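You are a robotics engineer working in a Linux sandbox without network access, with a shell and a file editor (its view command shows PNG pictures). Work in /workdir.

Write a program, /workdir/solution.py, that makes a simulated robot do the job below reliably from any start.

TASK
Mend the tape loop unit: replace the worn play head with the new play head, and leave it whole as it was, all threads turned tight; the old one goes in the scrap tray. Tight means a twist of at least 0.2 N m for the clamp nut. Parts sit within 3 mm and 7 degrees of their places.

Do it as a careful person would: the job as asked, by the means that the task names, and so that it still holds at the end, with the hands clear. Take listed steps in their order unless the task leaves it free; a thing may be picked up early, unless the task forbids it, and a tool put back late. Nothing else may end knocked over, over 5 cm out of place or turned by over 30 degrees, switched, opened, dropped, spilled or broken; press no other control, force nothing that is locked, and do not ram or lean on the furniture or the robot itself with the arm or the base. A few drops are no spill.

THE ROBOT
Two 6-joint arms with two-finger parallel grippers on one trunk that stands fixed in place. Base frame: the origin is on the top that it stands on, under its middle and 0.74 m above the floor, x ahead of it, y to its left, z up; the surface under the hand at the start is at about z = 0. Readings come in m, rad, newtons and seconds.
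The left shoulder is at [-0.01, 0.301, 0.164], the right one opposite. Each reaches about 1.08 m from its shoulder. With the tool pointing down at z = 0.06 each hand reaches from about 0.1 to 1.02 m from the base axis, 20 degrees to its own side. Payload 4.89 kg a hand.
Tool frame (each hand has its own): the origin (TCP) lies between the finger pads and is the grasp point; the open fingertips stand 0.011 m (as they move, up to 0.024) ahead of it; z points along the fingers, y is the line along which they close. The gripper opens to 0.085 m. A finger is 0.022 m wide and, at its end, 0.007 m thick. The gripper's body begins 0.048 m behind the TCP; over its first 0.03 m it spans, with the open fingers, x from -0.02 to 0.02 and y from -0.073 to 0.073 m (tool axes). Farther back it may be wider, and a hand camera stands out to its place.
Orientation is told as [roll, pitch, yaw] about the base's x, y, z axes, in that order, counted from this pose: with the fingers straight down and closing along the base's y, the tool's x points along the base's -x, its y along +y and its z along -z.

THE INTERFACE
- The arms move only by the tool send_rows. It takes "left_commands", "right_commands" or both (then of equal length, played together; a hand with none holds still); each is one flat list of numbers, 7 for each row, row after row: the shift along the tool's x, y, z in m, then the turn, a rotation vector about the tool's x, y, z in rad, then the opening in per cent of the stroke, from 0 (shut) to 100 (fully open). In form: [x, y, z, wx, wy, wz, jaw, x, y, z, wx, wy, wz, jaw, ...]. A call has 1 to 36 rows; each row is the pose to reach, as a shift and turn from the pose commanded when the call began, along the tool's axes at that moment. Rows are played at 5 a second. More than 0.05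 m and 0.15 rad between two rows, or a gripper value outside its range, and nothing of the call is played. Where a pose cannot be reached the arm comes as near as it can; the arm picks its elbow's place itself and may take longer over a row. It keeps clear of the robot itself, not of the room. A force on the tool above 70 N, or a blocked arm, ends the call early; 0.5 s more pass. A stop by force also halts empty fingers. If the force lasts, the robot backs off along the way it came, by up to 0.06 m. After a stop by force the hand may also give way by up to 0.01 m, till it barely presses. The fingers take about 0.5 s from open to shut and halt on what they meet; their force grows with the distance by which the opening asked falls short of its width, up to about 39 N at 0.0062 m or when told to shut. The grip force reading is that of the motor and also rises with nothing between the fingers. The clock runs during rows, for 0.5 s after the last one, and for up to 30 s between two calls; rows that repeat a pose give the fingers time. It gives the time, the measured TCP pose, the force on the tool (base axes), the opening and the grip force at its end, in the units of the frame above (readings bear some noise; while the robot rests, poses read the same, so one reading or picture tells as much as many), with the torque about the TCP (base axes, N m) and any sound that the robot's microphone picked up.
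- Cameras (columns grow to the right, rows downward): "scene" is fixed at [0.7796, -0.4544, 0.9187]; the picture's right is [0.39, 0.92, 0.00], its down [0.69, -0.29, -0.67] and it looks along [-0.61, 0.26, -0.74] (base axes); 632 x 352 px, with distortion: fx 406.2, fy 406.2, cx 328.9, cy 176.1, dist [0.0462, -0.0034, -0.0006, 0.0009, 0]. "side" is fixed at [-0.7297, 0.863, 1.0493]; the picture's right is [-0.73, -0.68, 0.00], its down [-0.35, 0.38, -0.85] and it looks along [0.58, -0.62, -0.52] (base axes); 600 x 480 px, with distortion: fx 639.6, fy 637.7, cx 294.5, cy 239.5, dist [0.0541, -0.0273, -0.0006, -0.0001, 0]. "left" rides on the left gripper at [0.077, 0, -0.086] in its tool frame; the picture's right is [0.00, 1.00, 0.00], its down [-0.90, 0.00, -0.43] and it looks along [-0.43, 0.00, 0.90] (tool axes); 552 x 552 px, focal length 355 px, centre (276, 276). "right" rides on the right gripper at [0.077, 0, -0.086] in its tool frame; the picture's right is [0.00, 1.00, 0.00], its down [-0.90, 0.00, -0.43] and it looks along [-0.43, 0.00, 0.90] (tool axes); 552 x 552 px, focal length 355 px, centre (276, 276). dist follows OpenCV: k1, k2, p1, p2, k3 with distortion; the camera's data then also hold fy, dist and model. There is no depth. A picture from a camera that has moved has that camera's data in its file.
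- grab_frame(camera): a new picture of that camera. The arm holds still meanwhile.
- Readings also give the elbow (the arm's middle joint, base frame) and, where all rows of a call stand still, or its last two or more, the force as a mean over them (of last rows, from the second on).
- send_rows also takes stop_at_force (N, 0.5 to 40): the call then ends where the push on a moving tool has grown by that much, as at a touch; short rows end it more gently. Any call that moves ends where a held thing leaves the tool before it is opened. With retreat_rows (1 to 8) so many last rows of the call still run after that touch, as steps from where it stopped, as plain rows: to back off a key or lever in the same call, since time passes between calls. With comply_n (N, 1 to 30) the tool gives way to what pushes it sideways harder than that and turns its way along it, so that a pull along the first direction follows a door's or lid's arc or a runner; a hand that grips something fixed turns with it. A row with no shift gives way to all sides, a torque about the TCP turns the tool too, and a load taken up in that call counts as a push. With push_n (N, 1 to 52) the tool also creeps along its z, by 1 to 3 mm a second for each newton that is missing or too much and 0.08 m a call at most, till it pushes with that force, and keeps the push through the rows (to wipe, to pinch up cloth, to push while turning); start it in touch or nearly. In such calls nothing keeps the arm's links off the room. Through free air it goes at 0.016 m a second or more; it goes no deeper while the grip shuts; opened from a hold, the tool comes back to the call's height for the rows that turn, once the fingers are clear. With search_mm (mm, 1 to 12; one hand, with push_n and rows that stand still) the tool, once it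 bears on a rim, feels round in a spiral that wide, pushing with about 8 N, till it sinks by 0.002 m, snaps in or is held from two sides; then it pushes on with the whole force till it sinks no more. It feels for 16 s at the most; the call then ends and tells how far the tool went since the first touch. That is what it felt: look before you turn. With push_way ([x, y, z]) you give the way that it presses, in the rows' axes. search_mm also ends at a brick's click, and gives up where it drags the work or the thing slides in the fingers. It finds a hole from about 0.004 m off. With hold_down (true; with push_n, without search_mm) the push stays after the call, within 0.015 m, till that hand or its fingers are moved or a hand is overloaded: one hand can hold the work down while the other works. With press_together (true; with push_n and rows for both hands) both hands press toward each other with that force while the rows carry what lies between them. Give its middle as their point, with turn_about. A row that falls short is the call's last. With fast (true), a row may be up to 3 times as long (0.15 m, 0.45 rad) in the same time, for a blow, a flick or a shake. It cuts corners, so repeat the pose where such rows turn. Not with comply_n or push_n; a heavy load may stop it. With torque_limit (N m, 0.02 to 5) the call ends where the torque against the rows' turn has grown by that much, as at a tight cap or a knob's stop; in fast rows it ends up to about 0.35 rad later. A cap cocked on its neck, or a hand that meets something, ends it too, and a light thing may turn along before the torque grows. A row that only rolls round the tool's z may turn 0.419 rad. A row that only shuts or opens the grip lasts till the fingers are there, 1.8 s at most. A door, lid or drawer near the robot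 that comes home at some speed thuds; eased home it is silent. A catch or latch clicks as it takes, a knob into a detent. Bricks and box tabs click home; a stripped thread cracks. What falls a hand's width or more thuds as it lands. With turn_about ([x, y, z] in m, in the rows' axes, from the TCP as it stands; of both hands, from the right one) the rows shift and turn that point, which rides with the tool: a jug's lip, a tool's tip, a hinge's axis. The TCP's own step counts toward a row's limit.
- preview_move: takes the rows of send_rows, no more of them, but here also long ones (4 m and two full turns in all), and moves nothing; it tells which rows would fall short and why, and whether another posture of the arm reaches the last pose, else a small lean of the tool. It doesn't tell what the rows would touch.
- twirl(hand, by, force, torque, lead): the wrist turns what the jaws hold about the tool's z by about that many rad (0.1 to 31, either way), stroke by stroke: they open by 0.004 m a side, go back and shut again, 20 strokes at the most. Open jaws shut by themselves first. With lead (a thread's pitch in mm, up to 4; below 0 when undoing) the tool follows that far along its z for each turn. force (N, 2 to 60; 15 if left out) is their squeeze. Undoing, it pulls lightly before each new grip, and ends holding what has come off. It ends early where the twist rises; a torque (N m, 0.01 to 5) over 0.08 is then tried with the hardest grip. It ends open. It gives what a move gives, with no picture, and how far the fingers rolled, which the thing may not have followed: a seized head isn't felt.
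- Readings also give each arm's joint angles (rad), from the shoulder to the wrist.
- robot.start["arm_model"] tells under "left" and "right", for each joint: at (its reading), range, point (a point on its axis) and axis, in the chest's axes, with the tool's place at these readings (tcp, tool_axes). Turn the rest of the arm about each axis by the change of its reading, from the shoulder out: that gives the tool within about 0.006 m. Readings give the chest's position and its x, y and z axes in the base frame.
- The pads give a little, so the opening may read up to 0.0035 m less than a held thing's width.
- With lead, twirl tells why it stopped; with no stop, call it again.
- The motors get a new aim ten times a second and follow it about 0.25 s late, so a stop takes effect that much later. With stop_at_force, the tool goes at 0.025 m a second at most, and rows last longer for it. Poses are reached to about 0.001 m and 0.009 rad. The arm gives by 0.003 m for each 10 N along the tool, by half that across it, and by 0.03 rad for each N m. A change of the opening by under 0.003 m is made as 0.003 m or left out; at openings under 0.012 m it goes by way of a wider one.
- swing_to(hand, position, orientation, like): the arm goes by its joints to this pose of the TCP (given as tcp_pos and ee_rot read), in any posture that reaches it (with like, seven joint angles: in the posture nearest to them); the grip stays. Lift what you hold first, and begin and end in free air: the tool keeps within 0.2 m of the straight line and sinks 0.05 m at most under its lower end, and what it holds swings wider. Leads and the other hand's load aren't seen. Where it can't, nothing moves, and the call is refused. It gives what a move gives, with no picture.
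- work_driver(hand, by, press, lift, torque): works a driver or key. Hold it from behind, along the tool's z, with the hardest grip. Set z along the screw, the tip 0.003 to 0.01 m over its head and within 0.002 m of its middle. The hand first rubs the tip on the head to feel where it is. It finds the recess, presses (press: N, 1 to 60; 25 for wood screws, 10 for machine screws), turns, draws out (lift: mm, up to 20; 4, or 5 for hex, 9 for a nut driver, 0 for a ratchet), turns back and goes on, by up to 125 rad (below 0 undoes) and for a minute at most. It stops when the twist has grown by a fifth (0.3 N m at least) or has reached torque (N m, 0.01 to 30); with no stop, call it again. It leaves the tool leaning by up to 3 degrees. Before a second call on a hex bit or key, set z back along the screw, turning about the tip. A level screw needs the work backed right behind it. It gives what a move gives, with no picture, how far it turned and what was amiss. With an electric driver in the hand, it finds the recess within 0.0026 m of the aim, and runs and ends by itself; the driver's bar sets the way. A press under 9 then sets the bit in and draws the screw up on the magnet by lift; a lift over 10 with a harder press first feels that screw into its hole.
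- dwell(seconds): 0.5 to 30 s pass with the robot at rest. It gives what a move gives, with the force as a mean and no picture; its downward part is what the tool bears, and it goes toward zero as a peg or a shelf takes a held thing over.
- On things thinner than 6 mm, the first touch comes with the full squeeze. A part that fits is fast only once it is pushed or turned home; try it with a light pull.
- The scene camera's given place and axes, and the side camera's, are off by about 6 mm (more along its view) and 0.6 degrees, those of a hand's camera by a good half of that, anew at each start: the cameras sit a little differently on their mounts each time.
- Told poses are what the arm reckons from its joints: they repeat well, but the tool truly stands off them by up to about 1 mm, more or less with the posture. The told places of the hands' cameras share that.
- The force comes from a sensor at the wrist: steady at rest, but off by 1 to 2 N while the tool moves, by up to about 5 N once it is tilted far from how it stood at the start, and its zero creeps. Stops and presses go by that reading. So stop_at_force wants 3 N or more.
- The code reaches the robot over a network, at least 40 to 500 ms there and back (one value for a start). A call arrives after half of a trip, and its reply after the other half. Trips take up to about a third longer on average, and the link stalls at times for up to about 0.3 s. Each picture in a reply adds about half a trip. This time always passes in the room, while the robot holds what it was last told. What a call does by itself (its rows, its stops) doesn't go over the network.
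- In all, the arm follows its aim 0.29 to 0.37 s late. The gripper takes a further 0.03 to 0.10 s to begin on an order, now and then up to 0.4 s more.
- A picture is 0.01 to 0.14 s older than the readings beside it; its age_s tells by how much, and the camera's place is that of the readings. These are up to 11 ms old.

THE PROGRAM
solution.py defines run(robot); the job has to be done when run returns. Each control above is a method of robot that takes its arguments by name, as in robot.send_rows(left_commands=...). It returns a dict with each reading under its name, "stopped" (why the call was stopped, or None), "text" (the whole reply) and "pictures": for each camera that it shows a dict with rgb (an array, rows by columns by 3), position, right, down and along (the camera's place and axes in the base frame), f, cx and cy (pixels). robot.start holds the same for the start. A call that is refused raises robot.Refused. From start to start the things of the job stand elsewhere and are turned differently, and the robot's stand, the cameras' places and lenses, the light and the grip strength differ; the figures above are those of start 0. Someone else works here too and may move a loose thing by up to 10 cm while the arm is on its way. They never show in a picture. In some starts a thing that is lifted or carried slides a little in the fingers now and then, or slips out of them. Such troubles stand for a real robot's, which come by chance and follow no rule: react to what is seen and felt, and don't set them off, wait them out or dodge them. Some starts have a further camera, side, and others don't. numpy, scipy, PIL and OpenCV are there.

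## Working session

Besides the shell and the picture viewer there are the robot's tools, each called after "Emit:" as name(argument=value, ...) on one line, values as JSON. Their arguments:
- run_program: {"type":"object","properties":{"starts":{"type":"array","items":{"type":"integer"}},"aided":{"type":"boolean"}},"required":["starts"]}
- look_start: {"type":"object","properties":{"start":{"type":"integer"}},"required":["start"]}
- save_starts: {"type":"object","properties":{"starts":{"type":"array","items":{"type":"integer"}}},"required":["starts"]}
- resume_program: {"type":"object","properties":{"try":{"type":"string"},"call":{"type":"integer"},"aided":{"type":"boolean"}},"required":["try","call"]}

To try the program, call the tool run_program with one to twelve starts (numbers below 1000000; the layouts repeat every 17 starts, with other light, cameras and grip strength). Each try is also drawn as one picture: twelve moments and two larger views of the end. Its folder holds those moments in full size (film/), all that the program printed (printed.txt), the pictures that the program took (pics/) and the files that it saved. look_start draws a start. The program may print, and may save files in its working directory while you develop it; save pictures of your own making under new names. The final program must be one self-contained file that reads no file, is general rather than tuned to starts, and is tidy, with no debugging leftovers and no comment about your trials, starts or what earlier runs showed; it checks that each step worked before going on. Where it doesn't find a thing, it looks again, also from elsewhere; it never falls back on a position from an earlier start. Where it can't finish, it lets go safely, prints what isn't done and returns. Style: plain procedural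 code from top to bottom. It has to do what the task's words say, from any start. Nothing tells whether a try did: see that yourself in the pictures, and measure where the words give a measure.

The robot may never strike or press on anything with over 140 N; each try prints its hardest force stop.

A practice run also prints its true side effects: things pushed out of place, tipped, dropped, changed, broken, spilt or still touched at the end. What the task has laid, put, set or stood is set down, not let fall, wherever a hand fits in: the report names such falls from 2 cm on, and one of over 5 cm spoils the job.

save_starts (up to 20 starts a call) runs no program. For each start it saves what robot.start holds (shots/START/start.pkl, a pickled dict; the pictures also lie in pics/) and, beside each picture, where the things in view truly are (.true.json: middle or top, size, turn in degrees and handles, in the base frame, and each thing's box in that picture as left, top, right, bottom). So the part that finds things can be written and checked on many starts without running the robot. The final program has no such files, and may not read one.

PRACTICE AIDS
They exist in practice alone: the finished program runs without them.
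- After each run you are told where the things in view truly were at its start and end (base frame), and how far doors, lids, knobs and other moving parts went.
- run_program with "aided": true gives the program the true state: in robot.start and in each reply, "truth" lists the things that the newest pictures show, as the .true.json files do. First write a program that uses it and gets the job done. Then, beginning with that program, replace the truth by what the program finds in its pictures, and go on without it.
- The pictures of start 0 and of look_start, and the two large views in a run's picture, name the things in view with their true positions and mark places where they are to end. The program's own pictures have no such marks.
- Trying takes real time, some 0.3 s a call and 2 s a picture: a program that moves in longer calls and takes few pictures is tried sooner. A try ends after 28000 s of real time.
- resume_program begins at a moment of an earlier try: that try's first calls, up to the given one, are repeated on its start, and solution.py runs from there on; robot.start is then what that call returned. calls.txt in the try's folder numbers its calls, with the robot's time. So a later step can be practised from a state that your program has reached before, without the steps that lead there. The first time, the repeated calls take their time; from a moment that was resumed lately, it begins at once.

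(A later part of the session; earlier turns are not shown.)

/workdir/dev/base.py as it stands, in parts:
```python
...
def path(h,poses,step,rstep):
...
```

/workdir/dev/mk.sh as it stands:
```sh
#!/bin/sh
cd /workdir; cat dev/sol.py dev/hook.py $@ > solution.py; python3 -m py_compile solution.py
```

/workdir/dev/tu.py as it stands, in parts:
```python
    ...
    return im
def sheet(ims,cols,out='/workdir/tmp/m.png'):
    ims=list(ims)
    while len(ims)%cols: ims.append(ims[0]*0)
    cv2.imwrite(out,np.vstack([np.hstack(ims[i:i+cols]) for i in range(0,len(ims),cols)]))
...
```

Emit:
run_program(starts=[101,102,103,104,105,106,107,108,109,110])

```text
start 101: the program ran to its end; ended at 774 s after 407 calls; force stops 0; side effects: none; picture: runs/030_start101/film.png
truly, at the start (base frame, m): tape loop unit middle [0.214, 0.049, 0.066], turned -90.0 degrees; new play head middle [0.282, 0.32, 0.009], turned 80.0 degrees; head cover middle [0.202, 0.049, 0.105], turned -90.0 degrees; echo scrap top [0.225, -0.268, 0.004], turned -110.0 degrees; echo leaflet middle [0.488, 0.035, 0.133], turned -107.0 degrees; purple mini plug middle [0.548, 0.507, 0.014], turned -90.0 degrees
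truly, at the end (base frame, m): tape loop unit middle [0.214, 0.049, 0.066], turned -90.0 degrees; new play head middle [0.202, 0.012, 0.091], turned -90.0 degrees; head cover middle [0.202, 0.049, 0.105], turned -90.0 degrees; worn play head middle [0.222, -0.268, 0.019], turned -110.0 degrees; echo scrap top [0.225, -0.268, 0.004], turned -110.0 degrees; spare head pad middle [0.224, 0.331, 0.006], turned -99.0 degrees; purple mini lead middle [0.395, 0.507, 0.011]

start 102: the program ran to its end; ended at 795 s after 421 calls; force stops 0; side effects: none; picture: runs/030_start102/film.png
truly, at the start (base frame, m): tape loop unit middle [0.196, -0.108, 0.066], turned -86.0 degrees; new play head middle [0.16, 0.183, 0.011], turned -86.0 degrees; head cover middle [0.184, -0.109, 0.105], turned -86.0 degrees; echo scrap top [0.24, -0.363, 0.004], turned -89.0 degrees; echo leaflet middle [0.463, -0.039, 0.133], turned -94.0 degrees; red kids t-shirt middle [0.452, -0.618, 0.044], its own corners (two of the hem, then the upper outer ends) [[0.446, -0.558, 0.01], [0.46, -0.619, 0.006], [0.349, -0.661, 0.005], [0.534, -0.571, 0.005]], the middle of its top edge [0.422, -0.663, 0.009], 16% lying open; merch bin middle [0.44, -0.613, 0.043], turned -90.0 degrees
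truly, at the end (base frame, m): tape loop unit middle [0.196, -0.108, 0.066], turned -86.0 degrees; new play head middle [0.186, -0.146, 0.091], turned -86.0 degrees; head cover middle [0.184, -0.109, 0.105], turned -86.0 degrees; worn play head middle [0.238, -0.362, 0.019], turned -89.0 degrees; echo scrap top [0.24, -0.363, 0.004], turned -89.0 degrees; purple mini lead middle [0.395, 0.407, 0.011]; red mini lead middle [0.395, 0.439, 0.011]; purple mini plug middle [0.242, 0.407, 0.014], turned 90.0 degrees; green mini lead middle [0.395, 0.471, 0.011]; left lead board middle [0.395, 0.455, 0.004], turned -90.0 degrees; red mini plug middle [0.242, 0.439, 0.014], turned 90.0 degrees; green mini plug middle [0.242, 0.471, 0.014], turned 90.0 degrees; orange mini lead middle [0.395, 0.503, 0.011]

start 103: the program ran to its end; ended at 1088 s after 606 calls; force stops 0; side effects: none; picture: runs/030_start103/film.png
truly, at the start (base frame, m): tape loop unit middle [0.216, 0.124, 0.066], turned -90.0 degrees; new play head middle [0.219, 0.33, 0.009], turned 7.0 degrees; head cover middle [0.204, 0.124, 0.105], turned -90.0 degrees; echo scrap top [0.205, -0.172, 0.004], turned -63.0 degrees; echo leaflet middle [0.469, 0.101, 0.133], turned -80.0 degrees; purple mini plug middle [0.549, 0.607, 0.014], turned -90.0 degrees; red mini plug middle [0.549, 0.639, 0.014], turned -90.0 degrees; purple mini lead middle [0.395, 0.607, 0.011]; green mini plug middle [0.549, 0.671, 0.014], turned -90.0 degrees; red mini lead middle [0.395, 0.639, 0.011]; left lead board middle [0.395, 0.655, 0.004], turned -90.0 degrees; green mini lead middle [0.395, 0.671, 0.011]; orange mini plug middle [0.549, 0.703, 0.014], turned -90.0 degrees; orange mini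 lead middle [0.395, 0.703, 0.011]; purple mini plug middle [0.242, 0.607, 0.014], turned 90.0 degrees; red mini plug middle [0.242, 0.639, 0.014], turned 90.0 degrees
truly, at the end (base frame, m): tape loop unit middle [0.215, 0.124, 0.066], turned -90.0 degrees; new play head middle [0.203, 0.087, 0.091], turned -90.0 degrees; head cover middle [0.203, 0.124, 0.105], turned -89.0 degrees; worn play head middle [0.203, -0.171, 0.019], turned -154.0 degrees; echo scrap top [0.205, -0.172, 0.004], turned -63.0 degrees; echo leaflet middle [0.469, 0.101, 0.133], turned -80.0 degrees; spare head pad middle [0.216, 0.392, 0.006], turned -86.0 degrees
Trying again, as the shield slipped out of the fingers.
Trying again, as the shield slipped out of the fingers.
Trying again, as a move ended early: stopped in row 1 (left hand): the held thing left the tool; the commanded pose is now the measured one.

start 104: the program ran to its end; ended at 1058 s after 509 calls; force stops 0; side effects: none; picture: runs/030_start104/film.png
truly, at the start (base frame, m): tape loop unit middle [0.177, 0.099, 0.066], turned -92.0 degrees; new play head middle [0.196, 0.325, 0.027], turned -113.0 degrees; head cover middle [0.165, 0.099, 0.105], turned -92.0 degrees; echo scrap top [0.158, -0.247, 0.004], turned -104.0 degrees; echo leaflet middle [0.44, -0.031, 0.133], turned -77.0 degrees; purple mini plug middle [0.499, 0.557, 0.014], turned -90.0 degrees; purple mini lead middle [0.345, 0.557, 0.011]; red mini plug middle [0.499, 0.589, 0.014], turned -90.0 degrees; red mini lead middle [0.345, 0.589, 0.011]
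truly, at the end (base frame, m): tape loop unit middle [0.177, 0.099, 0.066], turned -92.0 degrees; new play head middle [0.165, 0.063, 0.091], turned -92.0 degrees; head cover middle [0.165, 0.099, 0.105], turned -92.0 degrees; worn play head middle [0.156, -0.246, 0.019], turned -103.0 degrees; echo scrap top [0.158, -0.247, 0.004], turned -104.0 degrees
Trying again, as the cover slipped out of the fingers.

start 105: the program ran to its end; ended at 975 s after 441 calls; force stops 0; side effects: none; picture: runs/030_start105/film.png
truly, at the start (base frame, m): tape loop unit middle [0.157, 0.052, 0.066], turned -88.0 degrees; new play head middle [0.236, 0.359, 0.009], turned 158.0 degrees; head cover middle [0.145, 0.052, 0.105], turned -88.0 degrees; echo scrap top [0.217, -0.296, 0.004], turned -84.0 degrees; echo leaflet middle [0.466, -0.059, 0.133], turned -84.0 degrees; purple mini plug middle [0.549, 0.507, 0.014], turned -90.0 degrees; red mini plug middle [0.549, 0.539, 0.014], turned -90.0 degrees; green mini plug middle [0.549, 0.571, 0.014], turned -90.0 degrees; purple mini lead middle [0.395, 0.507, 0.011]; orange mini plug middle [0.549, 0.603, 0.014], turned -90.0 degrees; red mini lead middle [0.395, 0.539, 0.011]
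truly, at the end (base frame, m): tape loop unit middle [0.157, 0.052, 0.066], turned -88.0 degrees; new play head middle [0.147, 0.015, 0.091], turned -87.0 degrees; head cover middle [0.145, 0.052, 0.105], turned -88.0 degrees; worn play head middle [0.215, -0.297, 0.019], turned -84.0 degrees; echo scrap top [0.217, -0.296, 0.004], turned -84.0 degrees; spare head pad middle [0.214, 0.298, 0.006], turned -114.0 degrees; purple mini lead middle [0.395, 0.507, 0.011]

start 106: the program ran to its end; ended at 833 s after 435 calls; force stops 0; side effects: none; picture: runs/030_start106/film.png
truly, at the start (base frame, m): tape loop unit middle [0.218, 0.125, 0.066], turned -86.0 degrees; new play head middle [0.273, 0.374, 0.015], turned -28.0 degrees; head cover middle [0.206, 0.124, 0.105], turned -86.0 degrees; echo scrap top [0.242, -0.211, 0.004], turned -59.0 degrees; echo leaflet middle [0.492, 0.104, 0.133], turned -96.0 degrees; purple mini plug middle [0.549, 0.607, 0.014], turned -90.0 degrees; red mini plug middle [0.549, 0.639, 0.014], turned -90.0 degrees; green mini plug middle [0.549, 0.671, 0.014], turned -90.0 degrees; purple mini lead middle [0.395, 0.607, 0.011]; orange mini plug middle [0.549, 0.703, 0.014], turned -90.0 degrees; red mini lead middle [0.395, 0.639, 0.011]; green mini lead middle [0.395, 0.671, 0.011]; left lead board middle [0.395, 0.655, 0.004], turned -90.0 degrees; orange mini lead middle [0.395, 0.703, 0.011]
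truly, at the end (base frame, m): tape loop unit middle [0.218, 0.125, 0.066], turned -86.0 degrees; new play head middle [0.209, 0.089, 0.091], turned -86.0 degrees; head cover middle [0.206, 0.124, 0.105], turned -86.0 degrees; worn play head middle [0.241, -0.208, 0.019], turned -149.0 degrees; echo scrap top [0.242, -0.211, 0.004], turned -59.0 degrees; echo leaflet middle [0.492, 0.104, 0.133], turned -96.0 degrees; spare head pad middle [0.225, 0.393, 0.006], turned -93.0 degrees

start 107: the program ran to its end; ended at 955 s after 515 calls; force stops 0; side effects: none; picture: runs/030_start107/film.png
truly, at the start (base frame, m): tape loop unit middle [0.215, 0.029, 0.066], turned -108.0 degrees; new play head middle [0.279, 0.333, 0.015], turned -112.0 degrees; head cover middle [0.203, 0.033, 0.105], turned -108.0 degrees; echo scrap top [0.247, -0.288, 0.004], turned -69.0 degrees; purple mini plug middle [0.549, 0.507, 0.014], turned -90.0 degrees; red mini plug middle [0.549, 0.539, 0.014], turned -90.0 degrees; echo leaflet middle [0.495, -0.013, 0.133], turned -98.0 degrees; green mini plug middle [0.549, 0.571, 0.014], turned -90.0 degrees; red kids t-shirt middle [0.452, -0.518, 0.044], its own corners (two of the hem, then the upper outer ends) [[0.446, -0.458, 0.01], [0.46, -0.519, 0.006], [0.349, -0.561, 0.005], [0.534, -0.471, 0.005]], the middle of its top edge [0.422, -0.563, 0.009], 16% lying open; purple mini lead middle [0.395, 0.507, 0.011]; orange mini plug middle [0.549, 0.603, 0.014], turned -90.0 degrees; merch bin middle [0.44, -0.513, 0.043], turned -90.0 degrees; red mini lead middle [0.395, 0.539, 0.011]; left lead board middle [0.395, 0.555, 0.004], turned -90.0 degrees
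truly, at the end (base frame, m): tape loop unit middle [0.215, 0.029, 0.066], turned -108.0 degrees; new play head middle [0.193, -0.001, 0.091], turned -108.0 degrees; head cover middle [0.203, 0.033, 0.105], turned -108.0 degrees; worn play head middle [0.248, -0.291, 0.019], turned -69.0 degrees; echo scrap top [0.247, -0.288, 0.004], turned -69.0 degrees; spare head pad middle [0.233, 0.302, 0.006], turned -87.0 degrees; purple mini lead middle [0.395, 0.507, 0.011]
Trying again, as the new head slipped out of the fingers.

start 108: the program ran to its end; ended at 922 s after 486 calls; force stops 0; side effects: none; picture: runs/030_start108/film.png
truly, at the start (base frame, m): tape loop unit middle [0.227, 0.074, 0.066], turned -100.0 degrees; new play head middle [0.248, 0.341, 0.015], turned -122.0 degrees; head cover middle [0.215, 0.076, 0.105], turned -100.0 degrees; echo scrap top [0.256, -0.192, 0.004], turned -77.0 degrees; echo leaflet middle [0.518, 0.11, 0.133], turned -80.0 degrees
truly, at the end (base frame, m): tape loop unit middle [0.227, 0.074, 0.066], turned -100.0 degrees; new play head middle [0.209, 0.04, 0.091], turned -100.0 degrees; head cover middle [0.215, 0.076, 0.105], turned -100.0 degrees; worn play head middle [0.253, -0.192, 0.019], turned -77.0 degrees; echo scrap top [0.256, -0.192, 0.004], turned -77.0 degrees; echo leaflet middle [0.518, 0.11, 0.133], turned -80.0 degrees; spare head pad middle [0.236, 0.39, 0.006], turned -90.0 degrees
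Trying again, as the shield slipped out of the fingers.

start 109: the program ran to its end; ended at 932 s after 416 calls; force stops 0; side effects: none; picture: runs/030_start109/film.png
truly, at the start (base frame, m): tape loop unit middle [0.172, 0.089, 0.066], turned -83.0 degrees; new play head middle [0.273, 0.403, 0.009], turned 65.0 degrees; head cover middle [0.16, 0.088, 0.105], turned -83.0 degrees; echo scrap top [0.233, -0.19, 0.004], turned -75.0 degrees; echo leaflet middle [0.464, 0.057, 0.133], turned -80.0 degrees; purple mini plug middle [0.549, 0.607, 0.014], turned -90.0 degrees; red mini plug middle [0.549, 0.639, 0.014], turned -90.0 degrees; purple mini lead middle [0.395, 0.607, 0.011]; green mini plug middle [0.549, 0.671, 0.014], turned -90.0 degrees; red mini lead middle [0.395, 0.639, 0.011]; orange mini plug middle [0.549, 0.703, 0.014], turned -90.0 degrees; left lead board middle [0.395, 0.655, 0.004], turned -90.0 degrees; green mini lead middle [0.395, 0.671, 0.011]; orange mini lead middle [0.395, 0.703, 0.011]; purple mini plug middle [0.242, 0.607, 0.014], turned 90.0 degrees; red mini plug middle [0.242, 0.639, 0.014], turned 90.0 degrees
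truly, at the end (base frame, m): tape loop unit middle [0.172, 0.089, 0.066], turned -83.0 degrees; new play head middle [0.165, 0.053, 0.091], turned -83.0 degrees; head cover middle [0.16, 0.088, 0.105], turned -83.0 degrees; worn play head middle [0.231, -0.19, 0.019], turned -75.0 degrees; echo scrap top [0.233, -0.19, 0.004], turned -75.0 degrees; echo leaflet middle [0.464, 0.057, 0.133], turned -80.0 degrees; spare head pad middle [0.215, 0.413, 0.006], turned -105.0 degrees

start 110: the program ran to its end; ended at 830 s after 419 calls; force stops 0; side effects: none; picture: runs/030_start110/film.png
truly, at the start (base frame, m): tape loop unit middle [0.164, 0.074, 0.066], turned -92.0 degrees; new play head middle [0.212, 0.44, 0.015], turned -89.0 degrees; head cover middle [0.152, 0.075, 0.105], turned -92.0 degrees; echo scrap top [0.242, -0.183, 0.004], turned -97.0 degrees; echo leaflet middle [0.469, 0.064, 0.133], turned -74.0 degrees; purple mini plug middle [0.549, 0.607, 0.014], turned -90.0 degrees; red mini plug middle [0.549, 0.639, 0.014], turned -90.0 degrees; green mini plug middle [0.549, 0.671, 0.014], turned -90.0 degrees; purple mini lead middle [0.395, 0.607, 0.011]; orange mini plug middle [0.549, 0.703, 0.014], turned -90.0 degrees; red mini lead middle [0.395, 0.639, 0.011]; left lead board middle [0.395, 0.655, 0.004], turned -90.0 degrees; green mini lead middle [0.395, 0.671, 0.011]
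truly, at the end (base frame, m): tape loop unit middle [0.163, 0.074, 0.066], turned -92.0 degrees; new play head middle [0.151, 0.038, 0.091], turned -92.0 degrees; head cover middle [0.151, 0.075, 0.105], turned -92.0 degrees; worn play head middle [0.24, -0.184, 0.019], turned -97.0 degrees; echo scrap top [0.242, -0.183, 0.004], turned -97.0 degrees; spare head pad middle [0.23, 0.39, 0.006], turned -90.0 degrees; echo leaflet middle [0.469, 0.064, 0.133], turned -74.0 degrees
```

```bash
cd /workdir; cp solution.py dev/sol_030.py; ls runs/030_start103 runs/030_start103/film; ls runs/030_start103/pics | wc -l; head -20 runs/030_start103/calls.txt | cut -c1-250; tail -5 runs/030_start103/calls.txt | cut -c1-250; cat runs/030_start103/printed.txt
```

```text
runs/030_start103:
calls.txt
film
film.png
pics
printed.txt
solution.py

runs/030_start103/film:
00_0s.png
01_38s.png
02_74s.png
03_124s.png
04_177s.png
05_260s.png
06_359s.png
07_502s.png
08_654s.png
09_807s.png
10_948s.png
11_1088s.png
160
1 5.2 s send_rows
2 5.4 s preview_move
3 8.3 s send_rows
4 8.6 s grab_frame
5 9.0 s preview_move
6 11.8 s send_rows
7 12.1 s grab_frame
8 12.4 s preview_move
9 15.0 s send_rows
10 15.3 s grab_frame
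11 15.6 s preview_move
12 17.9 s send_rows
13 18.1 s grab_frame
14 19.4 s preview_move
15 23.8 s send_rows
16 24.1 s grab_frame
17 24.5 s preview_move
18 28.5 s send_rows
19 28.7 s grab_frame
20 29.2 s preview_move
602 1080.5 s send_rows
603 1081.9 s send_rows
604 1082.9 s send_rows
605 1083.2 s preview_move
606 1087.8 s send_rows
Trying again, as the shield slipped out of the fingers.
Trying again, as the shield slipped out of the fingers.
Trying again, as a move ended early: stopped in row 1 (left hand): the held thing left the tool; the commanded pose is now the measured one.
```

View /workdir/runs/030_start103/film.png

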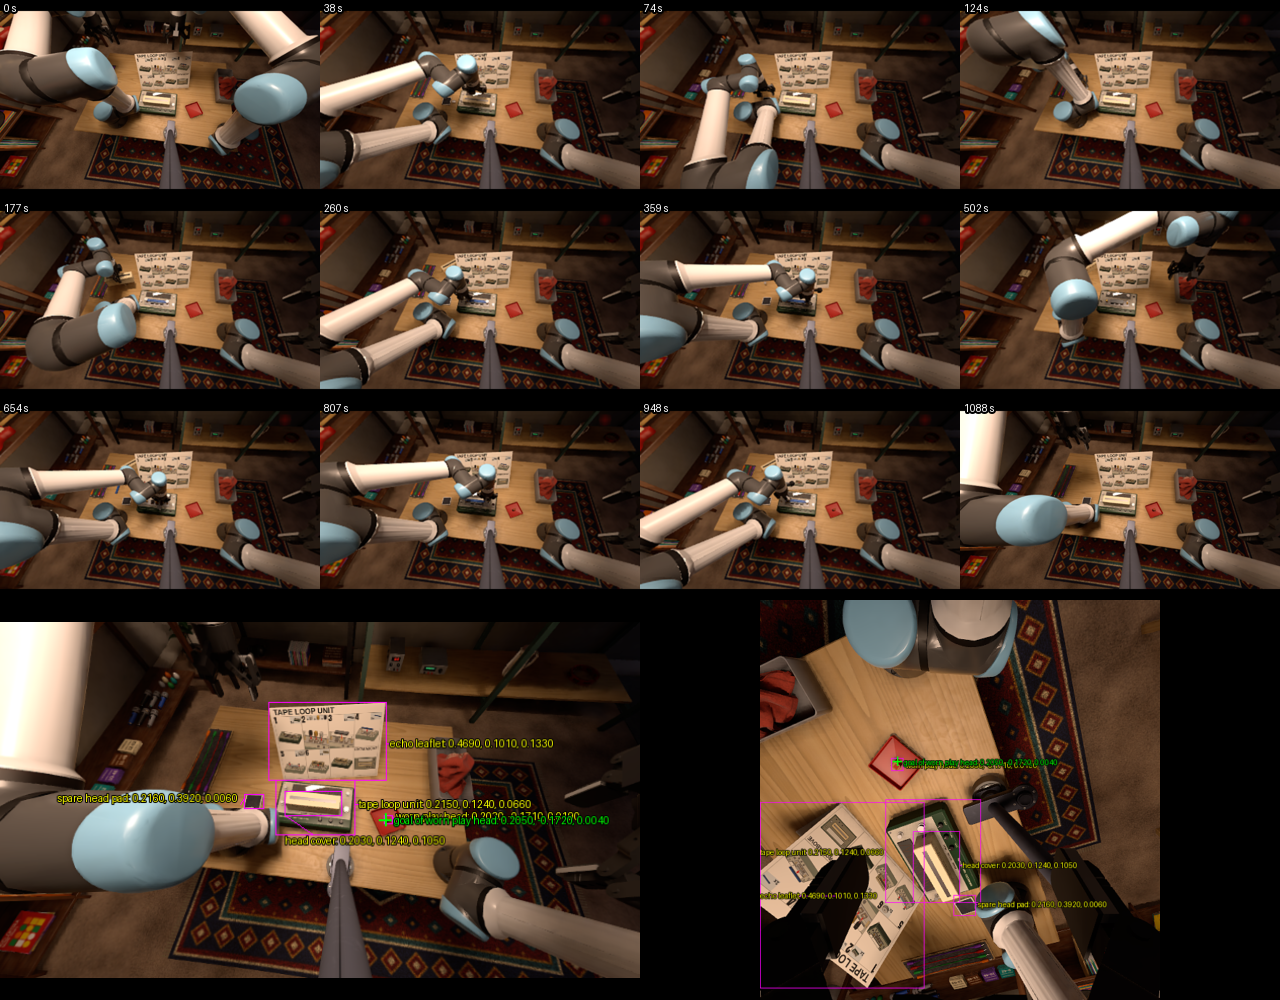

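```bash
cd /workdir; ls runs/030_start103/pics | tail -14; cat runs/030_start103/pics/$(ls runs/030_start103/pics | grep json | tail -1); grep -c grab runs/030_start103/calls.txt; awk '{print $1,$2,$4}' runs/030_start103/calls.txt | grep grab | awk '{printf "%s:%s ",$1,$2}'
```

```text
588_left.json
588_left.png
591_left.json
591_left.png
599_left.json
599_left.png
635_left.json
635_left.png
638_left.json
638_left.png
646_left.json
646_left.png
655_left.json
655_left.png
{"position": [0.2029, 0.2012, 0.2669], "right": [1.0, 0.0072, 0.0011], "down": [0.006, -0.8956, 0.4448], "along": [0.0041, -0.4448, -0.8956], "f": 355.4, "cx": 276.0, "cy": 276.0, "age_s": 0.019}76
4:8.6 7:12.1 10:15.3 13:18.1 16:24.1 19:28.7 22:33.4 25:38.1 28:47.9 31:50.9 133:81.3 147:107.8 150:110.9 153:114.8 167:143.3 170:146.3 173:150.2 176:154.5 191:197.6 194:202.2 197:206.9 200:211.5 203:219.4 206:223.0 209:226.2 212:229.0 215:233.3 253:326.9 293:421.8 309:459.5 319:480.9 322:485.6 325:490.3 328:495.0 331:502.2 334:505.3 337:509.2 340:512.4 343:522.2 354:542.3 357:547.1 360:551.8 363:556.6 366:563.8 369:566.9 372:570.9 375:574.1 378:584.0 393:611.4 396:616.1 399:620.8 402:625.5 405:633.3 408:637.0 411:640.2 414:643.6 417:649.1 426:668.5 433:684.8 442:707.8 450:720.9 453:725.7 461:738.4 469:750.0 472:755.3 481:776.9 489:790.2 492:794.1 500:807.2 533:898.3 536:903.0 544:917.7 578:1009.0 581:1013.6 589:1038.2 597:1071.1 
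```

```bash
cd /workdir; cat > dev/endpics.py <<'E'
# endpics.py run : the picture of the open unit after the last nut, for each start
import sys,glob,cv2,numpy as np,os
ims=[]
for d in sorted(glob.glob('/workdir/runs/%s_start*'%sys.argv[1])):
    fs=sorted(glob.glob(d+'/pics/*_left.png'),key=lambda f:int(os.path.basename(f).split('_')[0]))
    if not fs: continue
    k=int(os.environ.get('K',4))
    im=cv2.imread(fs[-k])[::-1,::-1]; im=(255*(im/255)**.7).astype(np.uint8); im=np.ascontiguousarray(cv2.resize(im,(330,330),interpolation=cv2.INTER_AREA))
    cv2.putText(im,os.path.basename(d)+' '+os.path.basename(fs[-k])[:3],(3,14),0,.5,(255,255,0),1); ims.append(im)
while len(ims)%4: ims.append(ims[0]*0)
cv2.imwrite('/workdir/tmp/m.png',np.vstack([np.hstack(ims[i:i+4]) for i in range(0,len(ims),4)]))
E
python3 dev/endpics.py 030
```

```text
(no output)
```

View /workdir/tmp/m.png

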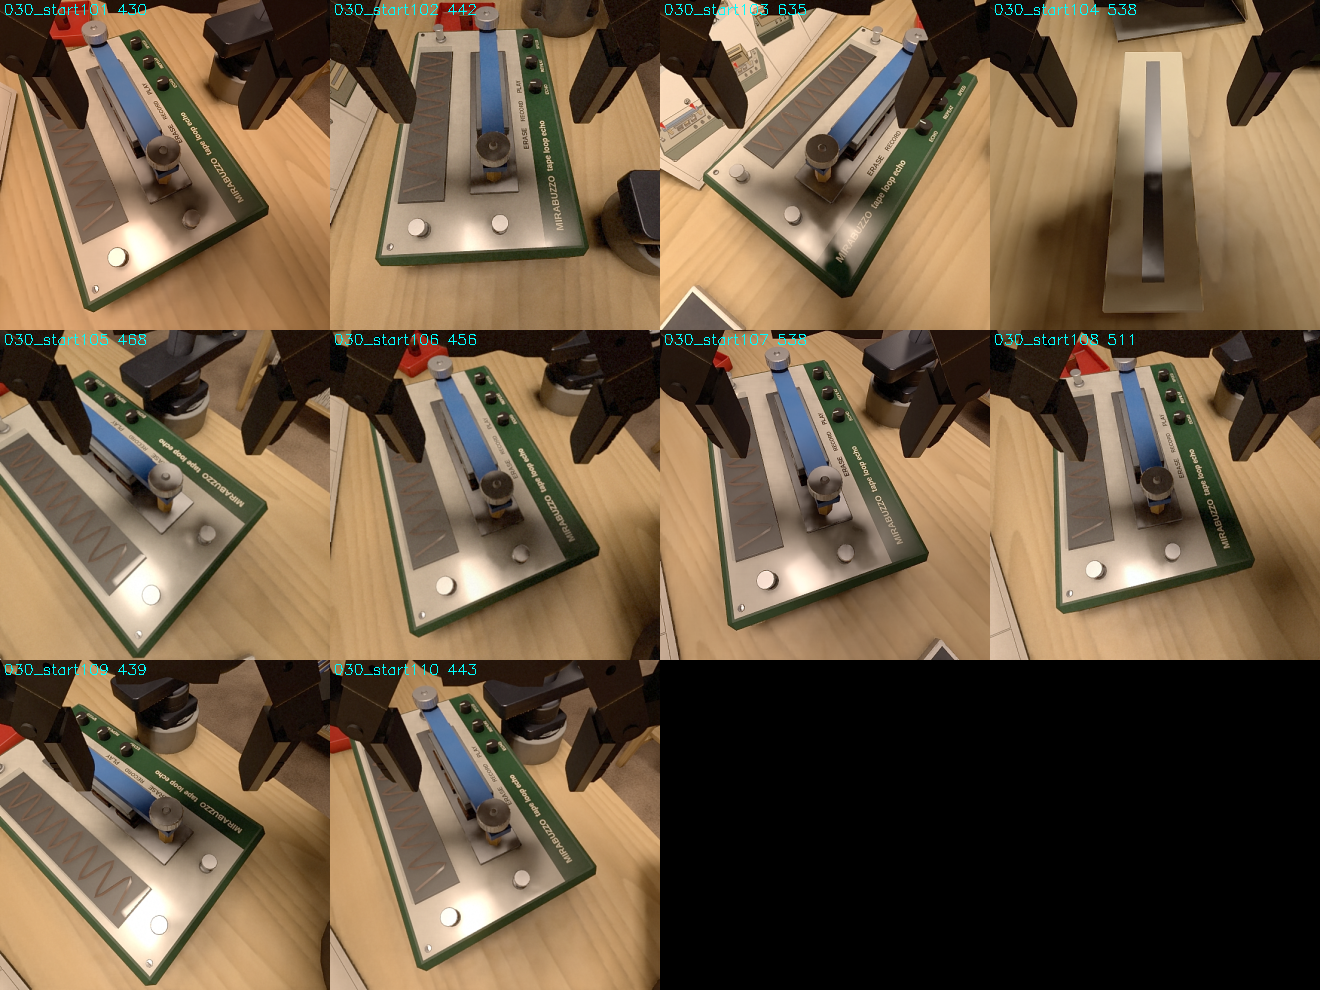

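```bash
cd /workdir; cat > dev/pics.py <<'E'
# pics.py rundir from to
import sys,glob,cv2,numpy as np,os
d='/workdir/runs/'+sys.argv[1].replace('_','_start'); ims=[]; S=int(os.environ.get('SZ',260)); C=int(os.environ.get('C',5))
fs=sorted(glob.glob(d+'/pics/*_left.png'),key=lambda f:int(os.path.basename(f).split('_')[0]))
ts=[l.split() for l in open(d+'/calls.txt') if 'grab' in l]
for f,t in zip(fs[-len(ts):],ts):
    if not float(sys.argv[2])<=float(t[1])<=float(sys.argv[3]): continue
    im=cv2.imread(f)[::-1,::-1]; im=(255*(im/255)**.7).astype(np.uint8); im=np.ascontiguousarray(cv2.resize(im,(S,S),interpolation=cv2.INTER_AREA))
    cv2.putText(im,'call %s t%s'%(t[0],t[1]),(3,14),0,.5,(255,255,0),1); ims.append(im)
while len(ims)%C: ims.append(ims[0]*0)
cv2.imwrite('/workdir/tmp/m.png',np.vstack([np.hstack(ims[i:i+C]) for i in range(0,len(ims),C)]))
E
python3 dev/pics.py 030_103 640 920
```

```text
(no output)
```

View /workdir/tmp/m.png

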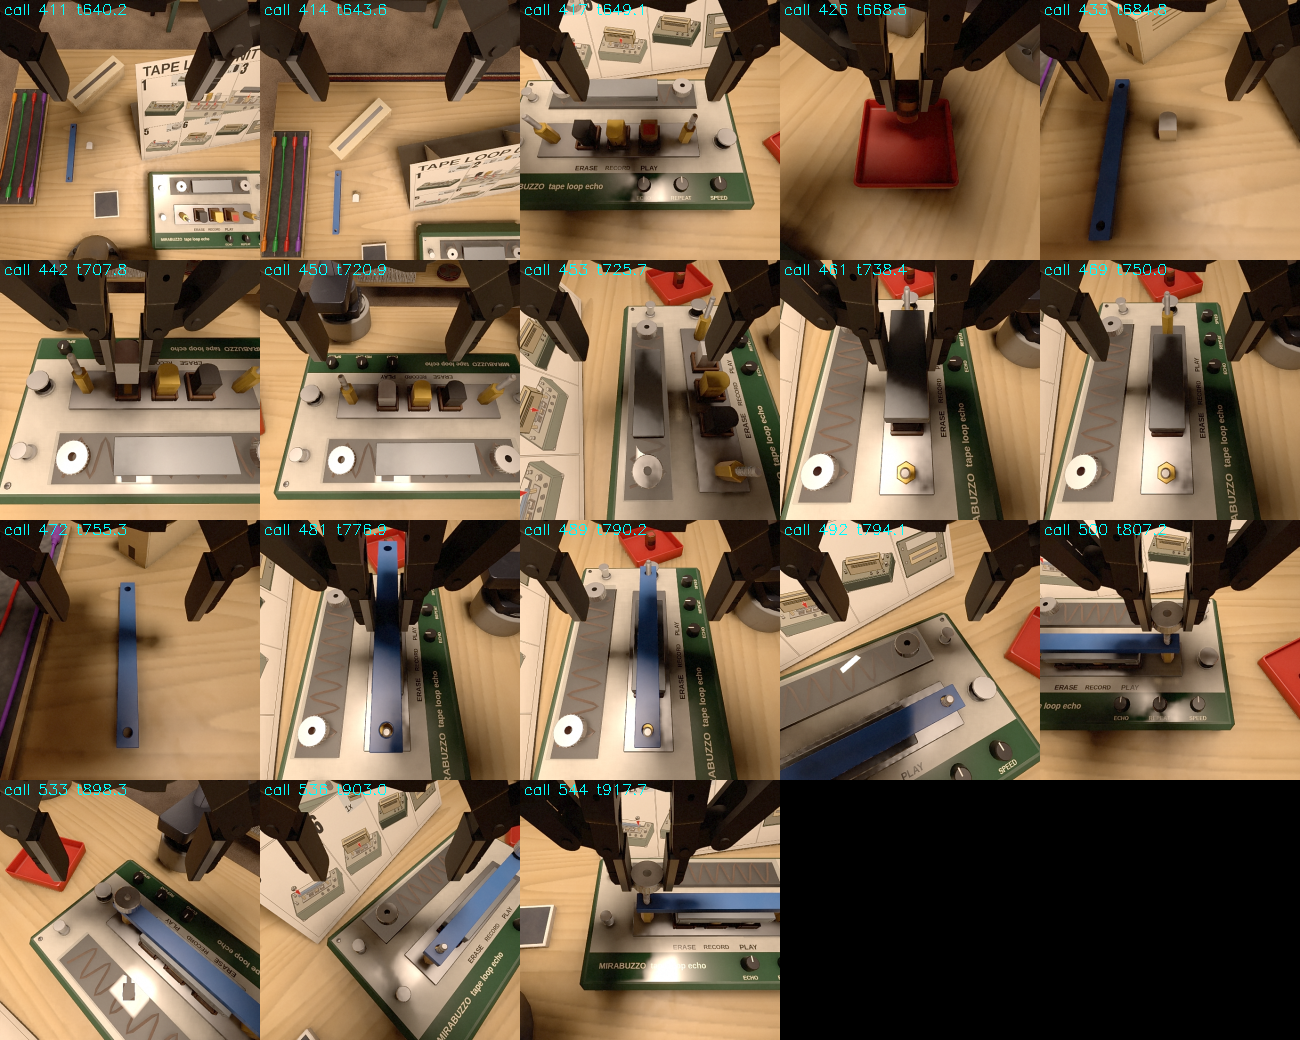

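```bash
cd /workdir; SZ=220 C=6 python3 dev/pics.py 030_103 450 626; sed -n '343,356p;378,393p' runs/030_start103/calls.txt | xargs
```

```text
343 522.2 s grab_frame 344 524.0 s send_rows 345 526.8 s send_rows 346 528.0 s send_rows 347 529.1 s send_rows 348 531.3 s send_rows 349 532.7 s send_rows 350 533.5 s send_rows 351 534.9 s send_rows 352 535.3 s preview_move 353 542.1 s send_rows 354 542.3 s grab_frame 355 542.8 s preview_move 356 546.9 s send_rows 378 584.0 s grab_frame 379 585.4 s send_rows 380 588.4 s send_rows 381 590.2 s send_rows 382 591.2 s send_rows 383 593.5 s send_rows 384 594.9 s send_rows 385 595.3 s preview_move 386 597.7 s send_rows 387 598.9 s send_rows 388 601.2 s send_rows 389 602.8 s send_rows 390 604.4 s send_rows 391 604.8 s preview_move 392 611.2 s send_rows 393 611.4 s grab_frame
```

View /workdir/tmp/m.png

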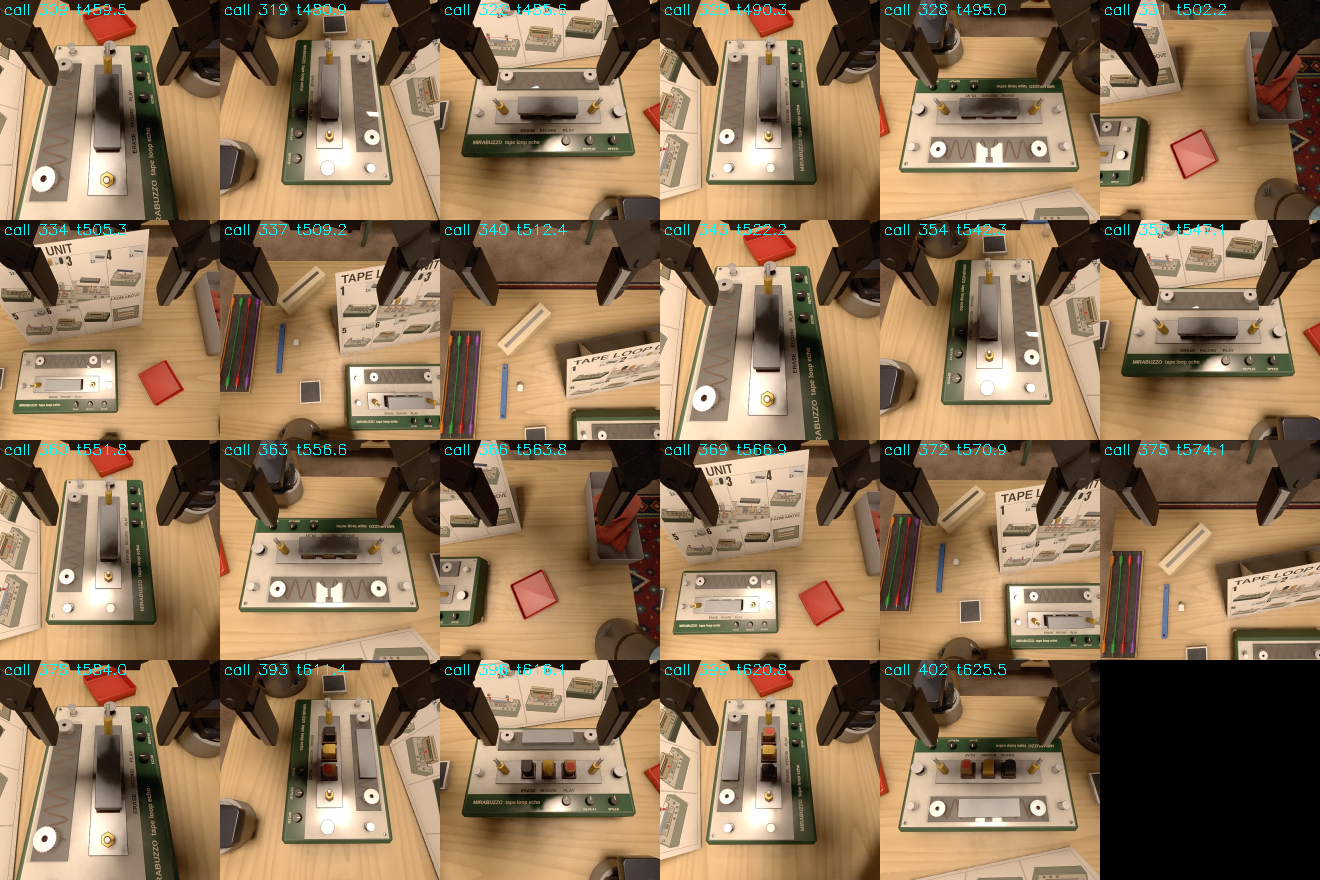

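```bash
cd /workdir; sh dev/mk.sh; df -h /workdir | tail -1; du -sh runs
```

```text
/dev/vda        252G  8.4G   73G  11% /
6.8G	runs
```

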